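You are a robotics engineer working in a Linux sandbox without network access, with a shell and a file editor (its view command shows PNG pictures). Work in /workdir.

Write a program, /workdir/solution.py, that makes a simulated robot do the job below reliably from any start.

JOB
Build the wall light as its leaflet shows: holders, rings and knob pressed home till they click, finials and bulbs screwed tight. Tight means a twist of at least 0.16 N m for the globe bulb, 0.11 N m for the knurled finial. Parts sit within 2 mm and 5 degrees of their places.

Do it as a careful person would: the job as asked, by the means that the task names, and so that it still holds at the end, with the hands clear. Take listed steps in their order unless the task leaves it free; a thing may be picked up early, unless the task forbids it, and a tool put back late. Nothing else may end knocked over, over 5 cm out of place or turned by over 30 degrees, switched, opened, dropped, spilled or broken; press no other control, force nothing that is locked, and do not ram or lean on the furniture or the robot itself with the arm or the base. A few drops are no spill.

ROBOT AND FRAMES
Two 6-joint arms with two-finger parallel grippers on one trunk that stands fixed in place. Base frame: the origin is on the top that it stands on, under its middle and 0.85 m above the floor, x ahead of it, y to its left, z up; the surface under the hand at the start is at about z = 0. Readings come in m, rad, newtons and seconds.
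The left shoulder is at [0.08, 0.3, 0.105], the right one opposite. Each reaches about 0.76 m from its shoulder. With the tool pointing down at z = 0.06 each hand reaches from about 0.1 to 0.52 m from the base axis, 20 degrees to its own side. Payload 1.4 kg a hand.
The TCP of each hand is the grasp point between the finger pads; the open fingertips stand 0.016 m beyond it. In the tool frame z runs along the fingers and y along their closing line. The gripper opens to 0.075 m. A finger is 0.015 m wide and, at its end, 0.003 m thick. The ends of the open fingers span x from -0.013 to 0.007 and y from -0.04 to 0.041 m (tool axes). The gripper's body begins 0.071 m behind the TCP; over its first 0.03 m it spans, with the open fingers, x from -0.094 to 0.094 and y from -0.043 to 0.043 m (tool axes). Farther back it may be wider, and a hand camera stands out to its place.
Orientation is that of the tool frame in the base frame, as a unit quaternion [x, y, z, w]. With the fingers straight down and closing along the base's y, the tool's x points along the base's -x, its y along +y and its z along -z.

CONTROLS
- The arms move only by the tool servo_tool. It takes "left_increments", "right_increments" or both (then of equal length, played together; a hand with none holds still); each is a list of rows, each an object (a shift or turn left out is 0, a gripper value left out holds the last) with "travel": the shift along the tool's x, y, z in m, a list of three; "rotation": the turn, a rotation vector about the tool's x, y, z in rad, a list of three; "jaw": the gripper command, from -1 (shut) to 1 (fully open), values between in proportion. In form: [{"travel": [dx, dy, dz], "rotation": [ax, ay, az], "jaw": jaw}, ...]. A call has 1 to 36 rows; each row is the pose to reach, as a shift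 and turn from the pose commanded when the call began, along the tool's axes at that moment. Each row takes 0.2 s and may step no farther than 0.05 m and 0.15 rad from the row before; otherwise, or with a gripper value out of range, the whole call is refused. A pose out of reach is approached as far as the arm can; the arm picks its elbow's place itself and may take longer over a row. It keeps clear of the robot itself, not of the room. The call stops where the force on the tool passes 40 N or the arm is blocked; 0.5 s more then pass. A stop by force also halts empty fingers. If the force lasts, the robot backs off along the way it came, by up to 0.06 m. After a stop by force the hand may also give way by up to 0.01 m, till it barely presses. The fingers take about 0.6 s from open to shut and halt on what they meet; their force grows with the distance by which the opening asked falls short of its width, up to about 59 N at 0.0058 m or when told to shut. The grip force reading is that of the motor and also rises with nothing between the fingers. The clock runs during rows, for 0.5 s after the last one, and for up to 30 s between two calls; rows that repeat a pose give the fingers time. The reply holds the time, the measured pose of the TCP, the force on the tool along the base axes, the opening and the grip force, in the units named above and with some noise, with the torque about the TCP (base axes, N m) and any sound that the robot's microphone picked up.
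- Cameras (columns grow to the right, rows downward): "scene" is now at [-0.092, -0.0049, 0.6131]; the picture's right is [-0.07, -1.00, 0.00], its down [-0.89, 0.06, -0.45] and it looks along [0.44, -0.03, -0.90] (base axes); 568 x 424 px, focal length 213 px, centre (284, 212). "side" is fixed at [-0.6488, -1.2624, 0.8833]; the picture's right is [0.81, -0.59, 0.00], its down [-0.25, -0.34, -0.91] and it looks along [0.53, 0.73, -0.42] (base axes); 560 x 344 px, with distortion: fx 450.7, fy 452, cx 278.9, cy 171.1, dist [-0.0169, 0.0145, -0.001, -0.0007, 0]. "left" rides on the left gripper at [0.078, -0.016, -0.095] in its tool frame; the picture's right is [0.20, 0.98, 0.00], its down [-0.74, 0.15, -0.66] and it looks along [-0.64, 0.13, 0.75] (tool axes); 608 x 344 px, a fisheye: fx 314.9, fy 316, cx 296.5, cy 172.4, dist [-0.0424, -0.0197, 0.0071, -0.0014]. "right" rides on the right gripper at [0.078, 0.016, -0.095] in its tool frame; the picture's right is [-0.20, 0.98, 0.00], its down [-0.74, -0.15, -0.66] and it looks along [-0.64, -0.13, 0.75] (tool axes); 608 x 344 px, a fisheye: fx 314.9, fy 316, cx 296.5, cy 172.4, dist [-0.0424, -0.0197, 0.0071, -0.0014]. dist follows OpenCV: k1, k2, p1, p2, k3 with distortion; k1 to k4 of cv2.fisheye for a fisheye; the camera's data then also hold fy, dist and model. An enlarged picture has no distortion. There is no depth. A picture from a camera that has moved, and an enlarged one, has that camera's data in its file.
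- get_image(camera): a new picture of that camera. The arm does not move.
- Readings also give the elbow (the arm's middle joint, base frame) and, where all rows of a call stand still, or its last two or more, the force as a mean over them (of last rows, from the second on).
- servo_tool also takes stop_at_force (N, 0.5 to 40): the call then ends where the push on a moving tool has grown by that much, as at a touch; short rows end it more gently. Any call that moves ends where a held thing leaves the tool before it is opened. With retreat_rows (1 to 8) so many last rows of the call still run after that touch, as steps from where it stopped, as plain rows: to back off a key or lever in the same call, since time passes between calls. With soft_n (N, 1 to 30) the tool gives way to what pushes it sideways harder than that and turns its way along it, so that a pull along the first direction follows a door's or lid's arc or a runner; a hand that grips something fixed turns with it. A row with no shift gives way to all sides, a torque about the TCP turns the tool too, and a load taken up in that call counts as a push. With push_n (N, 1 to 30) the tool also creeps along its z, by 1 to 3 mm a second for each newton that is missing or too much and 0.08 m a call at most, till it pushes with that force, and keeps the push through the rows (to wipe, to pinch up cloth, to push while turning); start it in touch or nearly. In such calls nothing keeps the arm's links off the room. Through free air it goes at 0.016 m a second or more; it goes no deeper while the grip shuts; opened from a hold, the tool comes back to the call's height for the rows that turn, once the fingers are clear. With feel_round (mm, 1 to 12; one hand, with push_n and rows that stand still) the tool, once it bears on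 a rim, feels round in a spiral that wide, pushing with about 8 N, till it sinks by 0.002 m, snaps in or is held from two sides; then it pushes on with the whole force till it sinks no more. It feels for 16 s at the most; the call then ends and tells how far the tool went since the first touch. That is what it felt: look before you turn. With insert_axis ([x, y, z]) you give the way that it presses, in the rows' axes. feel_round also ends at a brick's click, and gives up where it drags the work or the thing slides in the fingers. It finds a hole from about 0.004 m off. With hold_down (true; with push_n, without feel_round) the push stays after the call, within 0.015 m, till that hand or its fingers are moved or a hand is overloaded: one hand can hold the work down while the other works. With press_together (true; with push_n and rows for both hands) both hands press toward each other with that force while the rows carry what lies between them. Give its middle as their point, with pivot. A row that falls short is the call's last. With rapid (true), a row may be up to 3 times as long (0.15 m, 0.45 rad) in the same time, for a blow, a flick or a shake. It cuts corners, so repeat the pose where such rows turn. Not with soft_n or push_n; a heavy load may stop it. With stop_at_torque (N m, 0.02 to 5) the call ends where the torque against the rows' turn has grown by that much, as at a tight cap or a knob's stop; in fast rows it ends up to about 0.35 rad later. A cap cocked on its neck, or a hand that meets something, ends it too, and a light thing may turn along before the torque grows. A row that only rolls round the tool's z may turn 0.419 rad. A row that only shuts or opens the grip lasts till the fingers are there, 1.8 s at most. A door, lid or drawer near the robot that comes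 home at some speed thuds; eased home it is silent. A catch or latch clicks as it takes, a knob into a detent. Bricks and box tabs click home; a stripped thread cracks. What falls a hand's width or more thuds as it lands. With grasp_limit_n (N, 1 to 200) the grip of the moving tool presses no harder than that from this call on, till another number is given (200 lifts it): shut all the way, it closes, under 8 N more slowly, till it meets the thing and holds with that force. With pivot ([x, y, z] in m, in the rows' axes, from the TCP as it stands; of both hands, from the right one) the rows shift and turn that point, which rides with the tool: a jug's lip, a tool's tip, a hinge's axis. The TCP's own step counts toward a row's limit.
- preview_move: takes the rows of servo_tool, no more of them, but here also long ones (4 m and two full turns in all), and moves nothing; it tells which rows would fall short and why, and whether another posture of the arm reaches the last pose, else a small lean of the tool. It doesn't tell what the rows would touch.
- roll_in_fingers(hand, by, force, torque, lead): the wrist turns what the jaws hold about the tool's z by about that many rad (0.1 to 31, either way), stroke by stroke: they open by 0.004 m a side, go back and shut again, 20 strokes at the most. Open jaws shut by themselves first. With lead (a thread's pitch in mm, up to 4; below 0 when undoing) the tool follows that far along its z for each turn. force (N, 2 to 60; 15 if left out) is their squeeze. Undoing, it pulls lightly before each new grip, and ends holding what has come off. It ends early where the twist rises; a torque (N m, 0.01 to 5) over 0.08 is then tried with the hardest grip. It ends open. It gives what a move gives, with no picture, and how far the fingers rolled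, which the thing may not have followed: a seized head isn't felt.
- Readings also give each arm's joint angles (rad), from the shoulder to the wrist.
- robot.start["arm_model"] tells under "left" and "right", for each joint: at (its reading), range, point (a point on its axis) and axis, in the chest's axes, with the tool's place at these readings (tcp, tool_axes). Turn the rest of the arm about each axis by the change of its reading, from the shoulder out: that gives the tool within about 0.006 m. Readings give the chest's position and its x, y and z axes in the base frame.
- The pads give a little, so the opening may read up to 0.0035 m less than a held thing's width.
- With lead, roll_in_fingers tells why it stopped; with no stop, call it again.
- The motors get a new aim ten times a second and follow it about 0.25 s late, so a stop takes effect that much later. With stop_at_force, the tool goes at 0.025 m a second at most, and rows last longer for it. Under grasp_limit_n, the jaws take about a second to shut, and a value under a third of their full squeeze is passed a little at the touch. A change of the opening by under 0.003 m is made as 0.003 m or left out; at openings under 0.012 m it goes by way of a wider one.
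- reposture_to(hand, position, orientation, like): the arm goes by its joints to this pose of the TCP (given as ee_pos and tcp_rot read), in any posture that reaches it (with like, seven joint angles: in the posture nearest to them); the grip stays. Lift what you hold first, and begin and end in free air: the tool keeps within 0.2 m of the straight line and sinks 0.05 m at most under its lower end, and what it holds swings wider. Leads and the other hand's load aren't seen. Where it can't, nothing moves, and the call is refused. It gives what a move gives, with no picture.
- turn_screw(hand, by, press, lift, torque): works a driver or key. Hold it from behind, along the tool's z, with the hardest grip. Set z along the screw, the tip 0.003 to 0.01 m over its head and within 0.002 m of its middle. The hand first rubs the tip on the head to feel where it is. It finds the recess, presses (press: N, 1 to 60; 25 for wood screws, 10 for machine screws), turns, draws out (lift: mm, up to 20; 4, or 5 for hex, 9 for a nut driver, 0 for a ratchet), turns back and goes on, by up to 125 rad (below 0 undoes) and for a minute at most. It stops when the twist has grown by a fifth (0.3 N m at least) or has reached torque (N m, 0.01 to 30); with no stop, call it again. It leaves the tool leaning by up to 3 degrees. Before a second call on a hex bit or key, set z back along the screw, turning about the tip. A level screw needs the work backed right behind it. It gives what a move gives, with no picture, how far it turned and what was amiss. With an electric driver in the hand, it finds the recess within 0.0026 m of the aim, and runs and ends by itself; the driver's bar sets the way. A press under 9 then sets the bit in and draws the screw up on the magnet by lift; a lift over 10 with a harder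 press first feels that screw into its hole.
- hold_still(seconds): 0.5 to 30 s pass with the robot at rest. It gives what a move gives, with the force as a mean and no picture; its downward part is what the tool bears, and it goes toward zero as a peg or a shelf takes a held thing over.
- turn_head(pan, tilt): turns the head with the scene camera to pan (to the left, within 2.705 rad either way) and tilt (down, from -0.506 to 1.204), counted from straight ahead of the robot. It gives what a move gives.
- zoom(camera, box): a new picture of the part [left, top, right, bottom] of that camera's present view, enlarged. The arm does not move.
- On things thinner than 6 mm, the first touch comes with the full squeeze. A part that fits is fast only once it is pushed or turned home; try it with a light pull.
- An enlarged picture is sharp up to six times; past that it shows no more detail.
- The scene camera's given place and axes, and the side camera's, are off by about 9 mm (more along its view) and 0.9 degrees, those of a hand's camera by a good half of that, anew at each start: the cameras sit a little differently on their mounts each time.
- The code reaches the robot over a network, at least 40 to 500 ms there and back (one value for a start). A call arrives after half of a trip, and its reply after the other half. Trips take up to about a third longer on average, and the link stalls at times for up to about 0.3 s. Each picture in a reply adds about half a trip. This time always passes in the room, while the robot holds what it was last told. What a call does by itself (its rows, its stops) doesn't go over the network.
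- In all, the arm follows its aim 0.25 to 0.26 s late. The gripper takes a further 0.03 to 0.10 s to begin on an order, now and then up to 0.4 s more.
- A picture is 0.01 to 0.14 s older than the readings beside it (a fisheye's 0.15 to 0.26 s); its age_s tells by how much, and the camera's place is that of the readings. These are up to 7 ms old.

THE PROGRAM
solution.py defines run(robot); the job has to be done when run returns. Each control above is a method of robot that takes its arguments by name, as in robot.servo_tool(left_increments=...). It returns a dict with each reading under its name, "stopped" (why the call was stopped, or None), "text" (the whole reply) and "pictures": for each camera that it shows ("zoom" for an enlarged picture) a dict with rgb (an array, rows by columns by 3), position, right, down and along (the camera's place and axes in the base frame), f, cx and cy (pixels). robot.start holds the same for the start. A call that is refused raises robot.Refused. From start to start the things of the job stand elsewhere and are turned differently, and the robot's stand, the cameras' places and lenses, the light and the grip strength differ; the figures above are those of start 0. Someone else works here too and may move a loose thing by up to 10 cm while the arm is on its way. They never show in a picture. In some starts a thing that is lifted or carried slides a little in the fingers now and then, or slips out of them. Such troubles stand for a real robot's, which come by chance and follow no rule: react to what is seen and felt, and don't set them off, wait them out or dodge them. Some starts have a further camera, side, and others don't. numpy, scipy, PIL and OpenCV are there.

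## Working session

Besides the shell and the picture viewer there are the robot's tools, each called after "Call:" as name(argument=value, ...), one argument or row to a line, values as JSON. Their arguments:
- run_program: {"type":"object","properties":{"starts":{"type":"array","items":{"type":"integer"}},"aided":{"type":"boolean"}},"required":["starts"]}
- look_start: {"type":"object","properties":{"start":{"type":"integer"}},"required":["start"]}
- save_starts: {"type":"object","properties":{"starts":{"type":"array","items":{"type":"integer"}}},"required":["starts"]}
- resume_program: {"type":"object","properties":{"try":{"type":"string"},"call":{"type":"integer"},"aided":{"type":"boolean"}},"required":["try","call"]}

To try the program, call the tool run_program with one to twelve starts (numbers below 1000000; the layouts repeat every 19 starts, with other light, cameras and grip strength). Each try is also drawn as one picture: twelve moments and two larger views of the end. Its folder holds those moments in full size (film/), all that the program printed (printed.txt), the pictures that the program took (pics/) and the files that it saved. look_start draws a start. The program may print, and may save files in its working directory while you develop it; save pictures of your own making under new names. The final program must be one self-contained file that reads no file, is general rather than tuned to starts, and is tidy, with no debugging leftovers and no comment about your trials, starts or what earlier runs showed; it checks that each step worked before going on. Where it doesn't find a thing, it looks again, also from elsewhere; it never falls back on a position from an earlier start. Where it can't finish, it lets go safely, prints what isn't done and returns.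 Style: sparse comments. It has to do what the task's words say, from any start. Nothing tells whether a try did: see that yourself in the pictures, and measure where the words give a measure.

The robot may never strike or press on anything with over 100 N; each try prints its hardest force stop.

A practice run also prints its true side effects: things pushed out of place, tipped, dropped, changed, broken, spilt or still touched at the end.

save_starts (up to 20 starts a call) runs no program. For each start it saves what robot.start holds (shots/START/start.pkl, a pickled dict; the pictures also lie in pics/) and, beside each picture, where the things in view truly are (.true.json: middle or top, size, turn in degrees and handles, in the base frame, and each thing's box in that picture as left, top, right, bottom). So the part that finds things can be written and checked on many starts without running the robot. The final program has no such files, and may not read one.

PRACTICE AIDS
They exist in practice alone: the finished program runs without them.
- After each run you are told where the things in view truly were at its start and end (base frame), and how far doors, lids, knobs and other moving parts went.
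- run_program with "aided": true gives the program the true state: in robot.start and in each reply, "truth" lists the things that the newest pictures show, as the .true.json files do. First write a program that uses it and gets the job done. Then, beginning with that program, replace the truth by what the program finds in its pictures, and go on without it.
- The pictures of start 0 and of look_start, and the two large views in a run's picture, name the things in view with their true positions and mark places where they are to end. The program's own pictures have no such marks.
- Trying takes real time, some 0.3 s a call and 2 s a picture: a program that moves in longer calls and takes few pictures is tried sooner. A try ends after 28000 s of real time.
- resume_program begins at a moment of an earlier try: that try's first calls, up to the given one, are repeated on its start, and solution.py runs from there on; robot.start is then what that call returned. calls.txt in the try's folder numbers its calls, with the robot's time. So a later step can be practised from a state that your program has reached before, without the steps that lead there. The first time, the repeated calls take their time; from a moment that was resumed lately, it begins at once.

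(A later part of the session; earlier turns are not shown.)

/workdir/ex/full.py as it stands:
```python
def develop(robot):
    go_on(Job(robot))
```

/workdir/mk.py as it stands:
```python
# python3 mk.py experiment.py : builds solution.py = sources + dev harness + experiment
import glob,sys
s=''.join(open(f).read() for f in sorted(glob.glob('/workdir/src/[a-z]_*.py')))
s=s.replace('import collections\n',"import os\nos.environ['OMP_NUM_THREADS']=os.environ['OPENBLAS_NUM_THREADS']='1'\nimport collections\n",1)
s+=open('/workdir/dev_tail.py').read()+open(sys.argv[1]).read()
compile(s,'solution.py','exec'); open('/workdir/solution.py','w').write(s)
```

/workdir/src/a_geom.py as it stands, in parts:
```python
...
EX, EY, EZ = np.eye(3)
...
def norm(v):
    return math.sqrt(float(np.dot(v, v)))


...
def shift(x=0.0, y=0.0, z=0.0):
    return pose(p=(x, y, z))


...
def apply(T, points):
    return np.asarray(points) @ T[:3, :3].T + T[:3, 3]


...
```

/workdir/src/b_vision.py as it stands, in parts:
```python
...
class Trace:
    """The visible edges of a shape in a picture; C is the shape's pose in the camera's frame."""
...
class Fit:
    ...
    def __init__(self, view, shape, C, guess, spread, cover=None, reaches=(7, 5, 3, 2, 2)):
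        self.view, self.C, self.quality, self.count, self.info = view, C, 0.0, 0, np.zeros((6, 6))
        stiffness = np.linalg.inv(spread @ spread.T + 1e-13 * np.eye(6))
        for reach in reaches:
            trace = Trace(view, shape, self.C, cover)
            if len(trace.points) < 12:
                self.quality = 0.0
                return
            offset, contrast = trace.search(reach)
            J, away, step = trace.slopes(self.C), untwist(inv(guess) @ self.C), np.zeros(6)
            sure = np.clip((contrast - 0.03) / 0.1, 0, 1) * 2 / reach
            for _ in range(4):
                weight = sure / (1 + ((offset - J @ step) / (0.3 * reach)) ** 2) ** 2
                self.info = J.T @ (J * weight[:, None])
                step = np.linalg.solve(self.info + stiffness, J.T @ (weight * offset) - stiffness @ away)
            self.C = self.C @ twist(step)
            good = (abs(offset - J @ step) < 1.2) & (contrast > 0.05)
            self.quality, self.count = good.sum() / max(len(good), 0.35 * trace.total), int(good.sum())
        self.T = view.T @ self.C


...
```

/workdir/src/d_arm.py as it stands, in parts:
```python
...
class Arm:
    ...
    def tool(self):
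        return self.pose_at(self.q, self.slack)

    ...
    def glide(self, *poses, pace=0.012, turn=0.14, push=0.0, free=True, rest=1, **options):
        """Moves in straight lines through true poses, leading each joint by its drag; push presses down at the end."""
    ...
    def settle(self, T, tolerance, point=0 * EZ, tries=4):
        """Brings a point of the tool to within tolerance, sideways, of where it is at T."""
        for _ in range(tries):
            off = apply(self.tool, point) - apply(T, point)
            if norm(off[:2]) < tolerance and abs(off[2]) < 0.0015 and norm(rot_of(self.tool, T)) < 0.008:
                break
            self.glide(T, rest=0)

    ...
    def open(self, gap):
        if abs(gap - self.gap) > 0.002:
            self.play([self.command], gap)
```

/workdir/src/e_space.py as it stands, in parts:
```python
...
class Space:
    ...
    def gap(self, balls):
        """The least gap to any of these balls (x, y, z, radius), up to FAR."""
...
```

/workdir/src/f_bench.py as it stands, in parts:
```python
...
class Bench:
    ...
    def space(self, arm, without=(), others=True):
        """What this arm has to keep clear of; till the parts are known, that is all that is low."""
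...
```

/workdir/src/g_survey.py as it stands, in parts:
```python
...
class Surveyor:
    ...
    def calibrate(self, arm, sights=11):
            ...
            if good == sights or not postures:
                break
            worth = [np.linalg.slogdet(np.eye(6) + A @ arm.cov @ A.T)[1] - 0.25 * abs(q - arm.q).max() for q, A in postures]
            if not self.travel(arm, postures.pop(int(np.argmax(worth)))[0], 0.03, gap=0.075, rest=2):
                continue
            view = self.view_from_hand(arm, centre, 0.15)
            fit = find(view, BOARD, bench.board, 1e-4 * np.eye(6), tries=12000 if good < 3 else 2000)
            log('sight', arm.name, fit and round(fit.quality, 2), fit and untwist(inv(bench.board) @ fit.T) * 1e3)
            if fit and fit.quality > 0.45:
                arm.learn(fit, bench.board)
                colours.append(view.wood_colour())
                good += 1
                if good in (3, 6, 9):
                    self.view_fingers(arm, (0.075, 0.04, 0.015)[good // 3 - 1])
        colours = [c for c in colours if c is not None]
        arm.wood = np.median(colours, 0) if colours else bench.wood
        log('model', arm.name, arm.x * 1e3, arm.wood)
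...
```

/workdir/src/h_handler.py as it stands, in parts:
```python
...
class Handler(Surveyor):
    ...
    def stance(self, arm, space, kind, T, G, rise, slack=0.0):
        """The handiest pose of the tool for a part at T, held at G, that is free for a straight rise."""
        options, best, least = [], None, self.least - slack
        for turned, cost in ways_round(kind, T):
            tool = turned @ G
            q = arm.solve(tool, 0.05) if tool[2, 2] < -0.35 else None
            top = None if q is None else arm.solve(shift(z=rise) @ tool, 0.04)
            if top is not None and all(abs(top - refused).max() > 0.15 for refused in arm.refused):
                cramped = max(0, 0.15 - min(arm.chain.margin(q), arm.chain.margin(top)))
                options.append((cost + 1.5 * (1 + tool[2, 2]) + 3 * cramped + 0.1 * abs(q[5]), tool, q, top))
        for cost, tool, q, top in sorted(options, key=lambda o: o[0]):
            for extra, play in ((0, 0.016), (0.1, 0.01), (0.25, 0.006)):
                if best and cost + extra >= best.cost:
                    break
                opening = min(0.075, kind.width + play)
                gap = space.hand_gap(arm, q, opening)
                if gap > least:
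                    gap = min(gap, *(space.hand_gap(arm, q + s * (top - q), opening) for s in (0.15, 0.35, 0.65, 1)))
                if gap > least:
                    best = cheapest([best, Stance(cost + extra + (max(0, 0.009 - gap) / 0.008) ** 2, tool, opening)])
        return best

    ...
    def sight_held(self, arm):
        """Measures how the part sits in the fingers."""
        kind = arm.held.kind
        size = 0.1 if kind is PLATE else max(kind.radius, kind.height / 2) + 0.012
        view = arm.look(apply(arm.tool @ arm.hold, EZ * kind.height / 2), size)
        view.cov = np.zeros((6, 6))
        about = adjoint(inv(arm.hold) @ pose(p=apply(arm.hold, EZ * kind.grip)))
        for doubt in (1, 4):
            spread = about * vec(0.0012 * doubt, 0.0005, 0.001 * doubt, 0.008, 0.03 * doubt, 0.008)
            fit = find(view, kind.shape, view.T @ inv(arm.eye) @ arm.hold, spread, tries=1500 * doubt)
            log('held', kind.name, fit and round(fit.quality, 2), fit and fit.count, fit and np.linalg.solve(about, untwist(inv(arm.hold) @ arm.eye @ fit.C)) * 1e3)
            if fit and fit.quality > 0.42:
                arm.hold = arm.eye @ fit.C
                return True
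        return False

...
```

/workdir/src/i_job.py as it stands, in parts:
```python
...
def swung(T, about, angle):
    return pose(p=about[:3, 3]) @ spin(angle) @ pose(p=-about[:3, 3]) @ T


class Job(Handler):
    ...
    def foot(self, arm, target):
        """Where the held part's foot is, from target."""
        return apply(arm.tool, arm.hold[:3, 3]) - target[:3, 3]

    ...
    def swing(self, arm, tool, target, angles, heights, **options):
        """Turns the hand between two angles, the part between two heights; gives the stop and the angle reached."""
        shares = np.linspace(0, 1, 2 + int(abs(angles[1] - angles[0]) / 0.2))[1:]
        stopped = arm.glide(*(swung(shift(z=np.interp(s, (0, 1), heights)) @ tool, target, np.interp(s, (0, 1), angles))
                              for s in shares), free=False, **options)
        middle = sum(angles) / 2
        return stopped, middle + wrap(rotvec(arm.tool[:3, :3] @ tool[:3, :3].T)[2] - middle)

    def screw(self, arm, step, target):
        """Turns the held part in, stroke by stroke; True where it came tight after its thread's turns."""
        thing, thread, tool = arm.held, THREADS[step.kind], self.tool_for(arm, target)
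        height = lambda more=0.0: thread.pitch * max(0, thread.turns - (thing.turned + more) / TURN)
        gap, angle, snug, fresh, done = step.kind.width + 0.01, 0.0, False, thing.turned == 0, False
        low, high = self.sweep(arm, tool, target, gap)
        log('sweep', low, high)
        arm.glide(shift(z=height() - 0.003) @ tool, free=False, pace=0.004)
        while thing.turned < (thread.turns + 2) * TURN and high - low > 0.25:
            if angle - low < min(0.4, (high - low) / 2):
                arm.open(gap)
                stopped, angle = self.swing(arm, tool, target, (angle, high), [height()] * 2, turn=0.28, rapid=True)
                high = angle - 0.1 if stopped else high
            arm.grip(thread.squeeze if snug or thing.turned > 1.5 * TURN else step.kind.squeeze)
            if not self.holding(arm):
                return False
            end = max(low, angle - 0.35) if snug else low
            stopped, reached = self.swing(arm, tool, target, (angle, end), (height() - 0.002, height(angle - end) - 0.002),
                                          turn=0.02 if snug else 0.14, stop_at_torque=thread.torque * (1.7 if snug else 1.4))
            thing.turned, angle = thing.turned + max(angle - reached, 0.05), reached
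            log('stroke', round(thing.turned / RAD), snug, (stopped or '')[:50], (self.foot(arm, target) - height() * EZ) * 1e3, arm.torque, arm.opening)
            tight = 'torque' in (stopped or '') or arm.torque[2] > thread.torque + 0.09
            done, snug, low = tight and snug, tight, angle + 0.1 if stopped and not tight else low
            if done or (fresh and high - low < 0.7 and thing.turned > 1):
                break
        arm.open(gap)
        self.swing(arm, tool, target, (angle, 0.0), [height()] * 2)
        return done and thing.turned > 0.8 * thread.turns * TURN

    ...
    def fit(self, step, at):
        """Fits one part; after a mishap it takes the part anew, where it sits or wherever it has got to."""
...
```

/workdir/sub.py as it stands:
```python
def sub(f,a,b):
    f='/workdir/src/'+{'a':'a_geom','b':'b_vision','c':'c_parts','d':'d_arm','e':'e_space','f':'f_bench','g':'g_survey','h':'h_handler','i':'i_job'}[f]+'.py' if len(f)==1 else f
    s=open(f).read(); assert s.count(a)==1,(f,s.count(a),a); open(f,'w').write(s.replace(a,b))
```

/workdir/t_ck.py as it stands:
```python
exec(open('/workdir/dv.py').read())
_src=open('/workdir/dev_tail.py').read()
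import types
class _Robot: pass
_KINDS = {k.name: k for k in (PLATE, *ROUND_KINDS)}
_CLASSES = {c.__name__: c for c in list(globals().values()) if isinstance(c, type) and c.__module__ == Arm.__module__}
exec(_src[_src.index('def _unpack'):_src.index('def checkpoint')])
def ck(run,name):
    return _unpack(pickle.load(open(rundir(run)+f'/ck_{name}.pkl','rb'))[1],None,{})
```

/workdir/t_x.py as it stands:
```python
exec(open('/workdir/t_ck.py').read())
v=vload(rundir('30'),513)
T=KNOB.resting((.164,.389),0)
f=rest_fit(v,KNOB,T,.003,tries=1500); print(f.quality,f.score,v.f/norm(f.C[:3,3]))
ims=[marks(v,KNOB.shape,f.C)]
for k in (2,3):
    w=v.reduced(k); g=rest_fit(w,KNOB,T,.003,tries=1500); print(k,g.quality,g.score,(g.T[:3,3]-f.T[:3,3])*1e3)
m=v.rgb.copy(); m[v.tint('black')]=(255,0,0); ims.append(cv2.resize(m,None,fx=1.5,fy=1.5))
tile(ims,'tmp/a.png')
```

View /workdir/tmp/a.png

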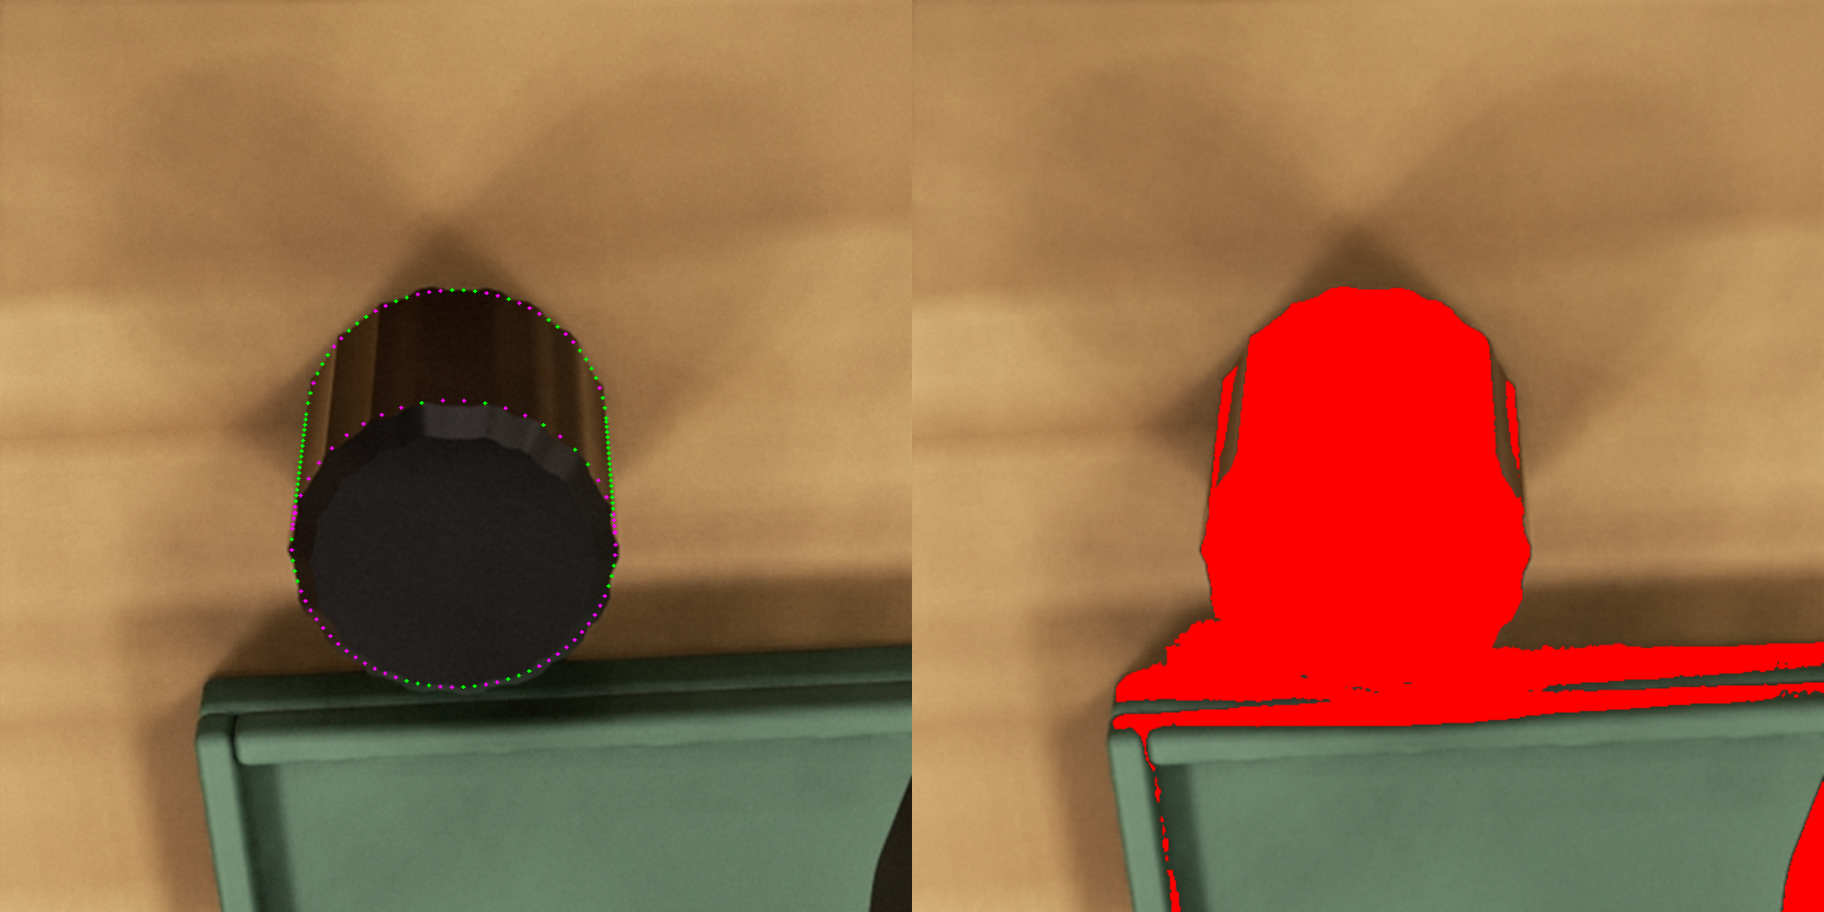

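```bash
cd /workdir && python3 - <<'EOF'
exec(open('/workdir/sub.py').read())
sub('b',"""        for reach in reaches:
            trace = Trace(view, shape, self.C, cover)""","""        grain = max(1.0, 0.00025 * view.f / norm(C[:3, 3]))
        for reach in np.multiply(reaches, grain):
            trace = Trace(view, shape, self.C, cover)""")
sub('b',"good = (abs(offset - J @ step) < 1.2) & (contrast > 0.05)","good = (abs(offset - J @ step) < 1.2 * grain) & (contrast > 0.05)")
sub('h',"""        for cost, tool, q, top in sorted(options, key=lambda o: o[0]):
""","""        for cost, tool, q, top in sorted(options, key=lambda o: o[0]):
            if best and cost >= best.cost:
                break
            sight = np.linspace(apply(tool, arm.eye[:3, 3]), tool[:3, 3], 12)[:-2] + 0.5 * rise * EZ
            cost += 0.5 * (space.gap(np.c_[sight, np.full(10, 0.006)]) < 0)
""")
sub('i',"""        stopped = arm.glide(*(swung(shift(z=np.interp(s, (0, 1), heights)) @ tool, target, np.interp(s, (0, 1), angles))
                              for s in shares), free=False, **options)
""","""        stopped = arm.glide(*(swung(shift(z=np.interp(s, (0, 1), heights)) @ tool, target, np.interp(s, (0, 1), angles))
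                              for s in shares), free=arm.gap > 0, **options)
""")
sub('i',"""                high = angle - 0.1 if stopped else high
""","""                high = angle - 0.1 if stopped else high
                if abs(self.foot(arm, target)[2] - height()) > 0.003:
                    arm.settle(swung(shift(z=height()) @ tool, target, angle), 0.002, tries=2)
""")
sub('h',"if fit and fit.quality > 0.42:","if fit and fit.quality > 0.45:")
EOF
python3 t_x.py; python3 mk.py ex/full.py
```

```text
0.8466666666666667 0.8466666666666667 8926.883797307704
2 0.8666666666666667 0.8666666666666667 [-0.2596  0.0136  0.3735]
3 0.9133333333333333 0.9133333333333333 [-0.4399  0.0243  0.6037]
```

Call:
run_program(
  starts=[19,20,21,22,23,24,25,26,27,28],
)

```text
start 19: the program ran to its end; ended at 824 s after 390 calls; force stops 0; side effects: none; picture: runs/031_start19/film.png
truly, at the start (base frame, m): light backboard middle [0.351, -0.002, 0.027], turned -78.0 degrees; rosette middle [0.328, 0.198, 0.011], turned 145.0 degrees; amber shade middle [0.238, -0.224, 0.012], turned -90.0 degrees; rosette middle [0.305, 0.297, 0.011], turned 105.0 degrees; amber shade middle [0.238, -0.312, 0.012], turned -90.0 degrees; rosette middle [0.236, 0.198, 0.011], turned -114.0 degrees; amber shade middle [0.238, -0.4, 0.012], turned -90.0 degrees; cover plate middle [0.408, 0.29, 0.013], turned -90.0 degrees; lamp holder middle [0.09, 0.153, 0.013], turned 66.0 degrees; shade ring middle [0.312, -0.231, 0.013], turned -163.0 degrees; globe bulb middle [0.428, -0.226, 0.024], turned 28.0 degrees; lamp holder middle [0.158, 0.361, 0.013], turned 125.0 degrees; shade ring middle [0.337, -0.3, 0.013], turned -175.0 degrees; globe bulb middle [0.396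, -0.308, 0.042], turned -90.0 degrees; lamp holder middle [0.235, 0.318, 0.031], turned -90.0 degrees; shade ring middle [0.323, -0.409, 0.013], turned 26.0 degrees
truly, at the end (base frame, m): light backboard middle [0.351, -0.002, 0.027], turned -78.0 degrees; rosette middle [0.328, 0.198, 0.011], turned 145.0 degrees; amber shade middle [0.238, -0.224, 0.012], turned -90.0 degrees; rosette middle [0.305, 0.297, 0.011], turned 105.0 degrees; amber shade middle [0.238, -0.312, 0.012], turned -90.0 degrees; rosette middle [0.236, 0.198, 0.011], turned -114.0 degrees; amber shade middle [0.238, -0.4, 0.012], turned -90.0 degrees; cover plate middle [0.408, 0.29, 0.013], turned -90.0 degrees; lamp holder middle [0.364, 0.001, 0.048], turned 46.0 degrees; shade ring middle [0.312, -0.231, 0.013], turned -163.0 degrees; globe bulb middle [0.428, -0.226, 0.024], turned 28.0 degrees; lamp holder middle [0.083, 0.009, 0.012], turned 168.0 degrees; shade ring middle [0.337, -0.3, 0.013], turned -175.0 degrees; globe bulb middle [0.396, -0.308, 0.042], turned -90.0 degrees; lamp holder middle [0.347, 0.079, 0.048], turned -153.0 degrees; shade ring middle [0.323, -0.409, 0.013], turned 26.0 degrees
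the holder will not come to hand
left: ['1 x holder', '1 x plate', '2 x finial', '3 x rosette', '3 x shade', '3 x ring', '3 x bulb', '1 x knob']

start 20: the program ran to its end; ended at 712 s after 406 calls; force stops 0; side effects: none; picture: runs/031_start20/film.png
truly, at the start (base frame, m): light backboard middle [0.291, 0.291, 0.027], turned 20.0 degrees; rosette middle [0.305, 0.505, 0.011], turned -90.0 degrees; amber shade middle [0.238, 0.076, 0.012], turned -90.0 degrees; rosette middle [0.305, 0.583, 0.011], turned -90.0 degrees; amber shade middle [0.238, -0.012, 0.012], turned -90.0 degrees; rosette middle [0.293, 0.651, 0.011], turned 57.0 degrees; amber shade middle [0.238, -0.1, 0.012], turned -90.0 degrees; cover plate middle [0.408, 0.59, 0.013], turned -90.0 degrees; lamp holder middle [0.175, 0.675, 0.012], turned -175.0 degrees; shade ring middle [0.304, 0.069, 0.013], turned -25.0 degrees; globe bulb middle [0.421, 0.088, 0.025], turned 95.0 degrees; lamp holder middle [0.136, 0.461, 0.013], turned -38.0 degrees; shade ring middle [0.318, -0.004, 0.013], turned -90.0 degrees; globe bulb middle [0.418, -0.012, 0.03], turned 14.0 degrees; lamp holder middle [0.06, 0.608, 0.013], turned -165.0 degrees; shade ring middle [0.313, -0.106, 0.013], turned 127.0 degrees
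truly, at the end (base frame, m): light backboard middle [0.291, 0.291, 0.027], turned 20.0 degrees; rosette middle [0.305, 0.505, 0.011], turned -90.0 degrees; amber shade middle [0.238, 0.076, 0.012], turned -90.0 degrees; rosette middle [0.305, 0.583, 0.011], turned -90.0 degrees; amber shade middle [0.238, -0.012, 0.012], turned -90.0 degrees; rosette middle [0.293, 0.651, 0.011], turned 57.0 degrees; amber shade middle [0.238, -0.1, 0.012], turned -90.0 degrees; cover plate middle [0.408, 0.59, 0.013], turned -90.0 degrees; lamp holder middle [0.175, 0.675, 0.012], turned -175.0 degrees; shade ring middle [0.304, 0.069, 0.013], turned -25.0 degrees; globe bulb middle [0.421, 0.088, 0.025], turned 95.0 degrees; lamp holder middle [0.211, 0.276, 0.048], turned 179.0 degrees; shade ring middle [0.318, -0.004, 0.013], turned -90.0 degrees; globe bulb middle [0.418, -0.012, 0.03], turned 14.0 degrees; lamp holder middle [0.092, 0.62, 0.012], turned -7.0 degrees; shade ring middle [0.313, -0.106, 0.013], turned 127.0 degrees
the holder will not come to hand
left: ['2 x holder', '1 x plate', '2 x finial', '3 x rosette', '3 x shade', '3 x ring', '3 x bulb', '1 x knob']

start 21: the program ran to its end; ended at 516 s after 306 calls; force stops 0; side effects: none; picture: runs/031_start21/film.png
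truly, at the start (base frame, m): light backboard middle [0.273, 0.103, 0.027], turned -51.0 degrees; rosette middle [0.305, 0.305, 0.011], turned -90.0 degrees; amber shade middle [0.235, -0.122, 0.012], turned -90.0 degrees; rosette middle [0.289, 0.38, 0.011], turned 10.0 degrees; amber shade middle [0.235, -0.21, 0.012], turned -90.0 degrees; rosette middle [0.305, 0.461, 0.011], turned -90.0 degrees; amber shade middle [0.235, -0.298, 0.012], turned -90.0 degrees; cover plate middle [0.408, 0.39, 0.013], turned -90.0 degrees; lamp holder middle [0.228, 0.416, 0.018], turned -167.0 degrees; shade ring middle [0.327, -0.098, 0.013], turned 94.0 degrees; globe bulb middle [0.429, -0.147, 0.025], turned -22.0 degrees; lamp holder middle [0.133, 0.402, 0.012], turned -39.0 degrees; shade ring middle [0.3, -0.174, 0.013], turned 8.0 degrees; globe bulb middle [0.424, -0.232, 0.024], turned 0.0 degrees; lamp holder middle [0.144, 0.504, 0.013], turned -127.0 degrees; shade ring middle [0.3, -0.26, 0.013], turned -143.0 degrees
truly, at the end (base frame, m): light backboard middle [0.273, 0.103, 0.027], turned -51.0 degrees; rosette middle [0.305, 0.305, 0.011], turned -90.0 degrees; amber shade middle [0.235, -0.122, 0.012], turned -90.0 degrees; rosette middle [0.289, 0.38, 0.011], turned 10.0 degrees; amber shade middle [0.235, -0.21, 0.012], turned -90.0 degrees; rosette middle [0.305, 0.461, 0.011], turned -90.0 degrees; amber shade middle [0.235, -0.298, 0.012], turned -90.0 degrees; cover plate middle [0.408, 0.39, 0.013], turned -90.0 degrees; lamp holder middle [0.324, 0.213, 0.012], turned 73.0 degrees; shade ring middle [0.327, -0.098, 0.013], turned 94.0 degrees; globe bulb middle [0.429, -0.147, 0.025], turned -22.0 degrees; lamp holder middle [0.233, 0.173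, 0.048], turned -62.0 degrees; shade ring middle [0.3, -0.174, 0.013], turned 8.0 degrees; globe bulb middle [0.424, -0.232, 0.024], turned 0.0 degrees; lamp holder middle [0.098, 0.059, 0.012], turned 63.0 degrees; shade ring middle [0.3, -0.26, 0.013], turned -143.0 degrees
the holder will not come to hand
left: ['2 x holder', '1 x plate', '2 x finial', '3 x rosette', '3 x shade', '3 x ring', '3 x bulb', '1 x knob']

start 22: the program ran to its end; ended at 403 s after 232 calls; force stops 0; side effects: none; picture: runs/031_start22/film.png
truly, at the start (base frame, m): light backboard middle [0.278, 0.305, 0.027], turned 25.0 degrees; rosette middle [0.238, 0.616, 0.011], turned -106.0 degrees; amber shade middle [0.238, 0.076, 0.012], turned -90.0 degrees; rosette middle [0.305, 0.583, 0.011], turned -90.0 degrees; amber shade middle [0.238, -0.012, 0.012], turned -90.0 degrees; rosette middle [0.305, 0.661, 0.011], turned -90.0 degrees; amber shade middle [0.238, -0.1, 0.012], turned -90.0 degrees; cover plate middle [0.408, 0.59, 0.013], turned -90.0 degrees; lamp holder middle [0.105, 0.454, 0.012], turned 166.0 degrees; shade ring middle [0.318, 0.076, 0.013], turned -90.0 degrees; globe bulb middle [0.397, 0.102, 0.03], turned 79.0 degrees; lamp holder middle [0.234, 0.49, 0.017], turned -49.0 degrees; shade ring middle [0.329, -0.028, 0.013], turned 74.0 degrees; globe bulb middle [0.396, -0.008, 0.042], turned -90.0 degrees; lamp holder middle [0.118, 0.5, 0.012], turned 39.0 degrees; shade ring middle [0.34, 0.027, 0.013], turned 88.0 degrees
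truly, at the end (base frame, m): light backboard middle [0.278, 0.305, 0.027], turned 25.0 degrees; rosette middle [0.238, 0.616, 0.011], turned -106.0 degrees; amber shade middle [0.238, 0.076, 0.012], turned -90.0 degrees; rosette middle [0.305, 0.583, 0.011], turned -90.0 degrees; amber shade middle [0.238, -0.012, 0.012], turned -90.0 degrees; rosette middle [0.305, 0.661, 0.011], turned -90.0 degrees; amber shade middle [0.238, -0.1, 0.012], turned -90.0 degrees; cover plate middle [0.408, 0.59, 0.013], turned -90.0 degrees; lamp holder middle [0.104, 0.453, 0.012], turned 165.0 degrees; shade ring middle [0.318, 0.076, 0.013], turned -90.0 degrees; globe bulb middle [0.397, 0.102, 0.03], turned 79.0 degrees; lamp holder middle [0.272, 0.317, 0.048], turned -174.0 degrees; shade ring middle [0.329, -0.028, 0.013], turned 74.0 degrees; globe bulb middle [0.396, -0.008, 0.042], turned -90.0 degrees; lamp holder middle [0.2, 0.283, 0.048], turned -121.0 degrees; shade ring middle [0.34, 0.027, 0.013], turned 88.0 degrees
no holder is to be found
left: ['1 x holder', '1 x plate', '2 x finial', '3 x rosette', '3 x shade', '3 x ring', '3 x bulb', '1 x knob']

start 23: the program ran to its end; ended at 1529 s after 798 calls; force stops 0; side effects: none; picture: runs/031_start23/film.png
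truly, at the start (base frame, m): light backboard middle [0.294, 0.285, 0.027], turned 158.0 degrees; rosette middle [0.305, 0.505, 0.011], turned -90.0 degrees; amber shade middle [0.238, 0.076, 0.012], turned -90.0 degrees; rosette middle [0.305, 0.583, 0.011], turned -90.0 degrees; amber shade middle [0.238, -0.012, 0.012], turned -90.0 degrees; rosette middle [0.305, 0.661, 0.011], turned -90.0 degrees; amber shade middle [0.238, -0.1, 0.012], turned -90.0 degrees; cover plate middle [0.408, 0.59, 0.013], turned -90.0 degrees; lamp holder middle [0.114, 0.481, 0.013], turned -175.0 degrees; shade ring middle [0.318, 0.076, 0.013], turned -90.0 degrees; globe bulb middle [0.365, 0.111, 0.024], turned -166.0 degrees; lamp holder middle [0.18, 0.448, 0.013], turned -75.0 degrees; shade ring middle [0.324, 0.01, 0.013], turned -96.0 degrees; globe bulb middle [0.354, 0.049, 0.024], turned 160.0 degrees; lamp holder middle [0.095, 0.599, 0.013], turned -38.0 degrees; shade ring middle [0.309, -0.093, 0.013], turned -135.0 degrees
truly, at the end (base frame, m): light backboard middle [0.294, 0.285, 0.027], turned 158.0 degrees; rosette middle [0.364, 0.243, 0.05], turned -141.0 degrees; amber shade middle [0.289, 0.274, 0.063], turned -52.0 degrees; rosette middle [0.289, 0.274, 0.05], turned -142.0 degrees; amber shade middle [0.364, 0.244, 0.063], turned -22.0 degrees; rosette middle [0.215, 0.303, 0.05], turned 159.0 degrees; amber shade middle [0.216, 0.303, 0.063], turned -6.0 degrees; cover plate middle [0.29, 0.274, 0.036], turned 158.0 degrees; lamp holder middle [0.215, 0.303, 0.048], turned 166.0 degrees; shade ring middle [0.218, 0.306, 0.074], turned -33.0 degrees; globe bulb middle [0.365, 0.111, 0.024], turned -166.0 degrees; lamp holder middle [0.29,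 0.273, 0.048], turned -157.0 degrees; shade ring middle [0.364, 0.244, 0.067], turned 17.0 degrees; globe bulb middle [0.354, 0.05, 0.024], turned 160.0 degrees; lamp holder middle [0.364, 0.244, 0.048], turned 144.0 degrees; shade ring middle [0.29, 0.273, 0.067], turned -171.0 degrees
no ring is to be found
left: ['1 x ring', '3 x bulb', '1 x knob']

start 24: the program ran to its end; ended at 2974 s after 1280 calls; force stops 0; side effects: none; picture: runs/031_start24/film.png
truly, at the start (base frame, m): light backboard middle [0.344, 0.2, 0.027], turned -97.0 degrees; rosette middle [0.305, 0.405, 0.011], turned -90.0 degrees; amber shade middle [0.238, -0.024, 0.012], turned -90.0 degrees; rosette middle [0.305, 0.483, 0.011], turned -90.0 degrees; amber shade middle [0.238, -0.112, 0.012], turned -90.0 degrees; rosette middle [0.273, 0.575, 0.011], turned -16.0 degrees; amber shade middle [0.238, -0.2, 0.012], turned -90.0 degrees; cover plate middle [0.408, 0.49, 0.013], turned -90.0 degrees; lamp holder middle [0.149, 0.496, 0.013], turned 176.0 degrees; shade ring middle [0.318, -0.024, 0.013], turned -90.0 degrees; globe bulb middle [0.396, -0.024, 0.042], turned -90.0 degrees; lamp holder middle [0.088, 0.527, 0.013], turned -116.0 degrees; shade ring middle [0.333, -0.079, 0.013], turned 8.0 degrees; globe bulb middle [0.396, -0.108, 0.042], turned -90.0 degrees; lamp holder middle [0.128, 0.39, 0.013], turned -80.0 degrees; shade ring middle [0.318, -0.184, 0.013], turned -90.0 degrees
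truly, at the end (base frame, m): light backboard middle [0.346, 0.2, 0.027], turned -97.0 degrees; rosette middle [0.368, 0.277, 0.05], turned -82.0 degrees; amber shade middle [0.368, 0.277, 0.063], turned -7.0 degrees; rosette middle [0.349, 0.119, 0.05], turned 174.0 degrees; amber shade middle [0.291, 0.158, 0.027], turned 143.0 degrees; rosette middle [0.359, 0.198, 0.05], turned -169.0 degrees; amber shade middle [0.096, 0.707, 0.007], turned -36.0 degrees; cover plate middle [0.359, 0.199, 0.036], turned 83.0 degrees; lamp holder middle [0.359, 0.198, 0.048], turned 118.0 degrees; shade ring middle [0.369, 0.277, 0.067], turned 7.0 degrees; globe bulb middle [0.369, 0.277, 0.092], turned -49.0 degrees; lamp holder middle [0.369, 0.277, 0.048], turned 129.0 degrees; shade ring middle [0.348, 0.119, 0.067], turned 156.0 degrees; globe bulb middle [0.358, 0.198, 0.092], turned -140.0 degrees; lamp holder middle [0.348, 0.119, 0.048], turned 150.0 degrees; shade ring middle [0.095, 0.711, 0.011], turned -163.0 degrees
no knob is to be found
left: ['1 x knob']

start 25: the program ran to its end; ended at 1086 s after 602 calls; force stops 0; side effects: none; picture: runs/031_start25/film.png
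truly, at the start (base frame, m): light backboard middle [0.289, 0.291, 0.027], turned 8.0 degrees; rosette middle [0.305, 0.505, 0.011], turned -90.0 degrees; amber shade middle [0.238, 0.076, 0.012], turned -90.0 degrees; rosette middle [0.305, 0.583, 0.011], turned -90.0 degrees; amber shade middle [0.238, -0.012, 0.012], turned -90.0 degrees; rosette middle [0.305, 0.661, 0.011], turned -90.0 degrees; amber shade middle [0.238, -0.1, 0.012], turned -90.0 degrees; cover plate middle [0.408, 0.59, 0.013], turned -90.0 degrees; lamp holder middle [0.155, 0.712, 0.013], turned -87.0 degrees; shade ring middle [0.332, 0.025, 0.013], turned 109.0 degrees; globe bulb middle [0.395, 0.1, 0.03], turned -44.0 degrees; lamp holder middle [0.139, 0.641, 0.013], turned -126.0 degrees; shade ring middle [0.332, -0.031, 0.013], turned 104.0 degrees; globe bulb middle [0.421, 0.023, 0.024], turned 92.0 degrees; lamp holder middle [0.096, 0.481, 0.013], turned 56.0 degrees; shade ring middle [0.318, -0.084, 0.013], turned -90.0 degrees
truly, at the end (base frame, m): light backboard middle [0.289, 0.291, 0.027], turned 8.0 degrees; rosette middle [0.305, 0.505, 0.011], turned -90.0 degrees; amber shade middle [0.238, 0.076, 0.012], turned -90.0 degrees; rosette middle [0.305, 0.583, 0.011], turned -90.0 degrees; amber shade middle [0.238, -0.012, 0.012], turned -90.0 degrees; rosette middle [0.305, 0.661, 0.011], turned -90.0 degrees; amber shade middle [0.238, -0.1, 0.012], turned -90.0 degrees; cover plate middle [0.408, 0.59, 0.013], turned -90.0 degrees; lamp holder middle [0.149, 0.579, 0.012], turned 164.0 degrees; shade ring middle [0.332, 0.025, 0.013], turned 109.0 degrees; globe bulb middle [0.395, 0.1, 0.03], turned -44.0 degrees; lamp holder middle [0.287, 0.304, 0.048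], turned 85.0 degrees; shade ring middle [0.332, -0.031, 0.013], turned 104.0 degrees; globe bulb middle [0.421, 0.023, 0.024], turned 92.0 degrees; lamp holder middle [0.208, 0.293, 0.048], turned 21.0 degrees; shade ring middle [0.318, -0.084, 0.013], turned -90.0 degrees
the holder will not come to hand
left: ['2 x holder', '1 x plate', '2 x finial', '3 x rosette', '3 x shade', '3 x ring', '3 x bulb', '1 x knob']

start 26: the program ran to its end; ended at 1301 s after 716 calls; force stops 0; side effects: none; picture: runs/031_start26/film.png
truly, at the start (base frame, m): light backboard middle [0.309, 0.286, 0.027], turned -147.0 degrees; rosette middle [0.278, 0.485, 0.011], turned -133.0 degrees; amber shade middle [0.241, 0.088, 0.012], turned -92.0 degrees; rosette middle [0.305, 0.583, 0.011], turned -90.0 degrees; amber shade middle [0.239, 0.0, 0.012], turned -92.0 degrees; rosette middle [0.338, 0.66, 0.011], turned 176.0 degrees; amber shade middle [0.236, -0.088, 0.012], turned -92.0 degrees; cover plate middle [0.408, 0.59, 0.013], turned -90.0 degrees; lamp holder middle [0.225, 0.549, 0.018], turned 52.0 degrees; shade ring middle [0.321, 0.085, 0.013], turned -92.0 degrees; globe bulb middle [0.429, 0.074, 0.024], turned 22.0 degrees; lamp holder middle [0.118, 0.468, 0.013], turned 164.0 degrees; shade ring middle [0.319, 0.005, 0.013], turned -92.0 degrees; globe bulb middle [0.397, -0.001, 0.042], turned -92.0 degrees; lamp holder middle [0.125, 0.602, 0.013], turned 94.0 degrees; shade ring middle [0.316, -0.075, 0.013], turned -92.0 degrees
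truly, at the end (base frame, m): light backboard middle [0.31, 0.286, 0.027], turned -147.0 degrees; rosette middle [0.278, 0.485, 0.011], turned -133.0 degrees; amber shade middle [0.241, 0.088, 0.012], turned -92.0 degrees; rosette middle [0.305, 0.583, 0.011], turned -90.0 degrees; amber shade middle [0.239, 0.0, 0.012], turned -92.0 degrees; rosette middle [0.338, 0.66, 0.011], turned 176.0 degrees; amber shade middle [0.236, -0.088, 0.012], turned -92.0 degrees; cover plate middle [0.317, 0.274, 0.036], turned -147.0 degrees; lamp holder middle [0.25, 0.231, 0.048], turned 76.0 degrees; shade ring middle [0.321, 0.085, 0.013], turned -92.0 degrees; globe bulb middle [0.429, 0.074, 0.024], turned 22.0 degrees; lamp holder middle [0.317, 0.275, 0.048], turned -177.0 degrees; shade ring middle [0.319, 0.005, 0.013], turned -92.0 degrees; globe bulb middle [0.397, -0.001, 0.042], turned -92.0 degrees; lamp holder middle [0.384, 0.318, 0.048], turned 95.0 degrees; shade ring middle [0.316, -0.075, 0.013], turned -92.0 degrees
the finial will not come to hand
left: ['1 x finial', '3 x rosette', '3 x shade', '3 x ring', '3 x bulb', '1 x knob']

start 27: the program ran to its end; ended at 1444 s after 732 calls; force stops 0; side effects: none; picture: runs/031_start27/film.png
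truly, at the start (base frame, m): light backboard middle [0.266, 0.301, 0.027], turned 123.0 degrees; rosette middle [0.305, 0.505, 0.011], turned -90.0 degrees; amber shade middle [0.238, 0.076, 0.012], turned -90.0 degrees; rosette middle [0.305, 0.583, 0.011], turned -90.0 degrees; amber shade middle [0.238, -0.012, 0.012], turned -90.0 degrees; rosette middle [0.272, 0.66, 0.011], turned 154.0 degrees; amber shade middle [0.238, -0.1, 0.012], turned -90.0 degrees; cover plate middle [0.408, 0.59, 0.013], turned -90.0 degrees; lamp holder middle [0.088, 0.456, 0.013], turned 165.0 degrees; shade ring middle [0.318, 0.076, 0.013], turned -90.0 degrees; globe bulb middle [0.396, 0.076, 0.042], turned -90.0 degrees; lamp holder middle [0.225, 0.542, 0.018], turned -171.0 degrees; shade ring middle [0.329, -0.032, 0.013], turned -6.0 degrees; globe bulb middle [0.396, -0.008, 0.042], turned -90.0 degrees; lamp holder middle [0.059, 0.606, 0.013], turned 114.0 degrees; shade ring middle [0.318, -0.084, 0.013], turned -90.0 degrees
truly, at the end (base frame, m): light backboard middle [0.267, 0.301, 0.027], turned 123.0 degrees; rosette middle [0.305, 0.505, 0.011], turned -90.0 degrees; amber shade middle [0.238, 0.076, 0.012], turned -90.0 degrees; rosette middle [0.305, 0.583, 0.011], turned -90.0 degrees; amber shade middle [0.238, -0.012, 0.012], turned -90.0 degrees; rosette middle [0.272, 0.66, 0.011], turned 154.0 degrees; amber shade middle [0.238, -0.1, 0.012], turned -90.0 degrees; cover plate middle [0.256, 0.294, 0.036], turned 123.0 degrees; lamp holder middle [0.256, 0.294, 0.048], turned 158.0 degrees; shade ring middle [0.318, 0.076, 0.013], turned -90.0 degrees; globe bulb middle [0.396, 0.076, 0.042], turned -90.0 degrees; lamp holder middle [0.3,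 0.227, 0.048], turned 99.0 degrees; shade ring middle [0.329, -0.032, 0.013], turned -6.0 degrees; globe bulb middle [0.396, -0.008, 0.042], turned -90.0 degrees; lamp holder middle [0.212, 0.361, 0.048], turned 111.0 degrees; shade ring middle [0.318, -0.084, 0.013], turned -90.0 degrees
the finial will not come to hand
left: ['1 x finial', '3 x rosette', '3 x shade', '3 x ring', '3 x bulb', '1 x knob']

start 28: the program ran to its end; ended at 1647 s after 849 calls; force stops 0; side effects: none; picture: runs/031_start28/film.png
truly, at the start (base frame, m): light backboard middle [0.309, 0.199, 0.027], turned 12.0 degrees; rosette middle [0.305, 0.405, 0.011], turned -90.0 degrees; amber shade middle [0.238, -0.024, 0.012], turned -90.0 degrees; rosette middle [0.296, 0.48, 0.011], turned 35.0 degrees; amber shade middle [0.238, -0.112, 0.012], turned -90.0 degrees; rosette middle [0.305, 0.561, 0.011], turned -90.0 degrees; amber shade middle [0.238, -0.2, 0.012], turned -90.0 degrees; cover plate middle [0.408, 0.49, 0.013], turned -90.0 degrees; lamp holder middle [0.218, 0.498, 0.017], turned -11.0 degrees; shade ring middle [0.302, 0.0, 0.013], turned 112.0 degrees; globe bulb middle [0.452, 0.115, 0.02], turned -104.0 degrees; lamp holder middle [0.082, 0.476, 0.013], turned 117.0 degrees; shade ring middle [0.331, -0.126, 0.013], turned 44.0 degrees; globe bulb middle [0.396, -0.108, 0.042], turned -90.0 degrees; lamp holder middle [0.143, 0.552, 0.013], turned 112.0 degrees; shade ring middle [0.318, -0.184, 0.013], turned -90.0 degrees
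truly, at the end (base frame, m): light backboard middle [0.308, 0.199, 0.027], turned 12.0 degrees; rosette middle [0.383, 0.228, 0.05], turned -124.0 degrees; amber shade middle [0.227, 0.196, 0.063], turned -48.0 degrees; rosette middle [0.305, 0.211, 0.05], turned 2.0 degrees; amber shade middle [0.306, 0.211, 0.063], turned 31.0 degrees; rosette middle [0.227, 0.196, 0.05], turned -139.0 degrees; amber shade middle [0.383, 0.229, 0.063], turned -33.0 degrees; cover plate middle [0.306, 0.212, 0.036], turned -168.0 degrees; lamp holder middle [0.227, 0.195, 0.048], turned -148.0 degrees; shade ring middle [0.228, 0.195, 0.067], turned 139.0 degrees; globe bulb middle [0.452, 0.115, 0.02], turned -104.0 degrees; lamp holder middle [0.384, 0.229, 0.048], turned 100.0 degrees; shade ring middle [0.306, 0.212, 0.067], turned 102.0 degrees; globe bulb middle [0.228, 0.195, 0.092], turned -60.0 degrees; lamp holder middle [0.306, 0.212, 0.048], turned 87.0 degrees; shade ring middle [0.384, 0.229, 0.067], turned -48.0 degrees
no bulb is to be found
left: ['1 x bulb', '1 x knob']
```

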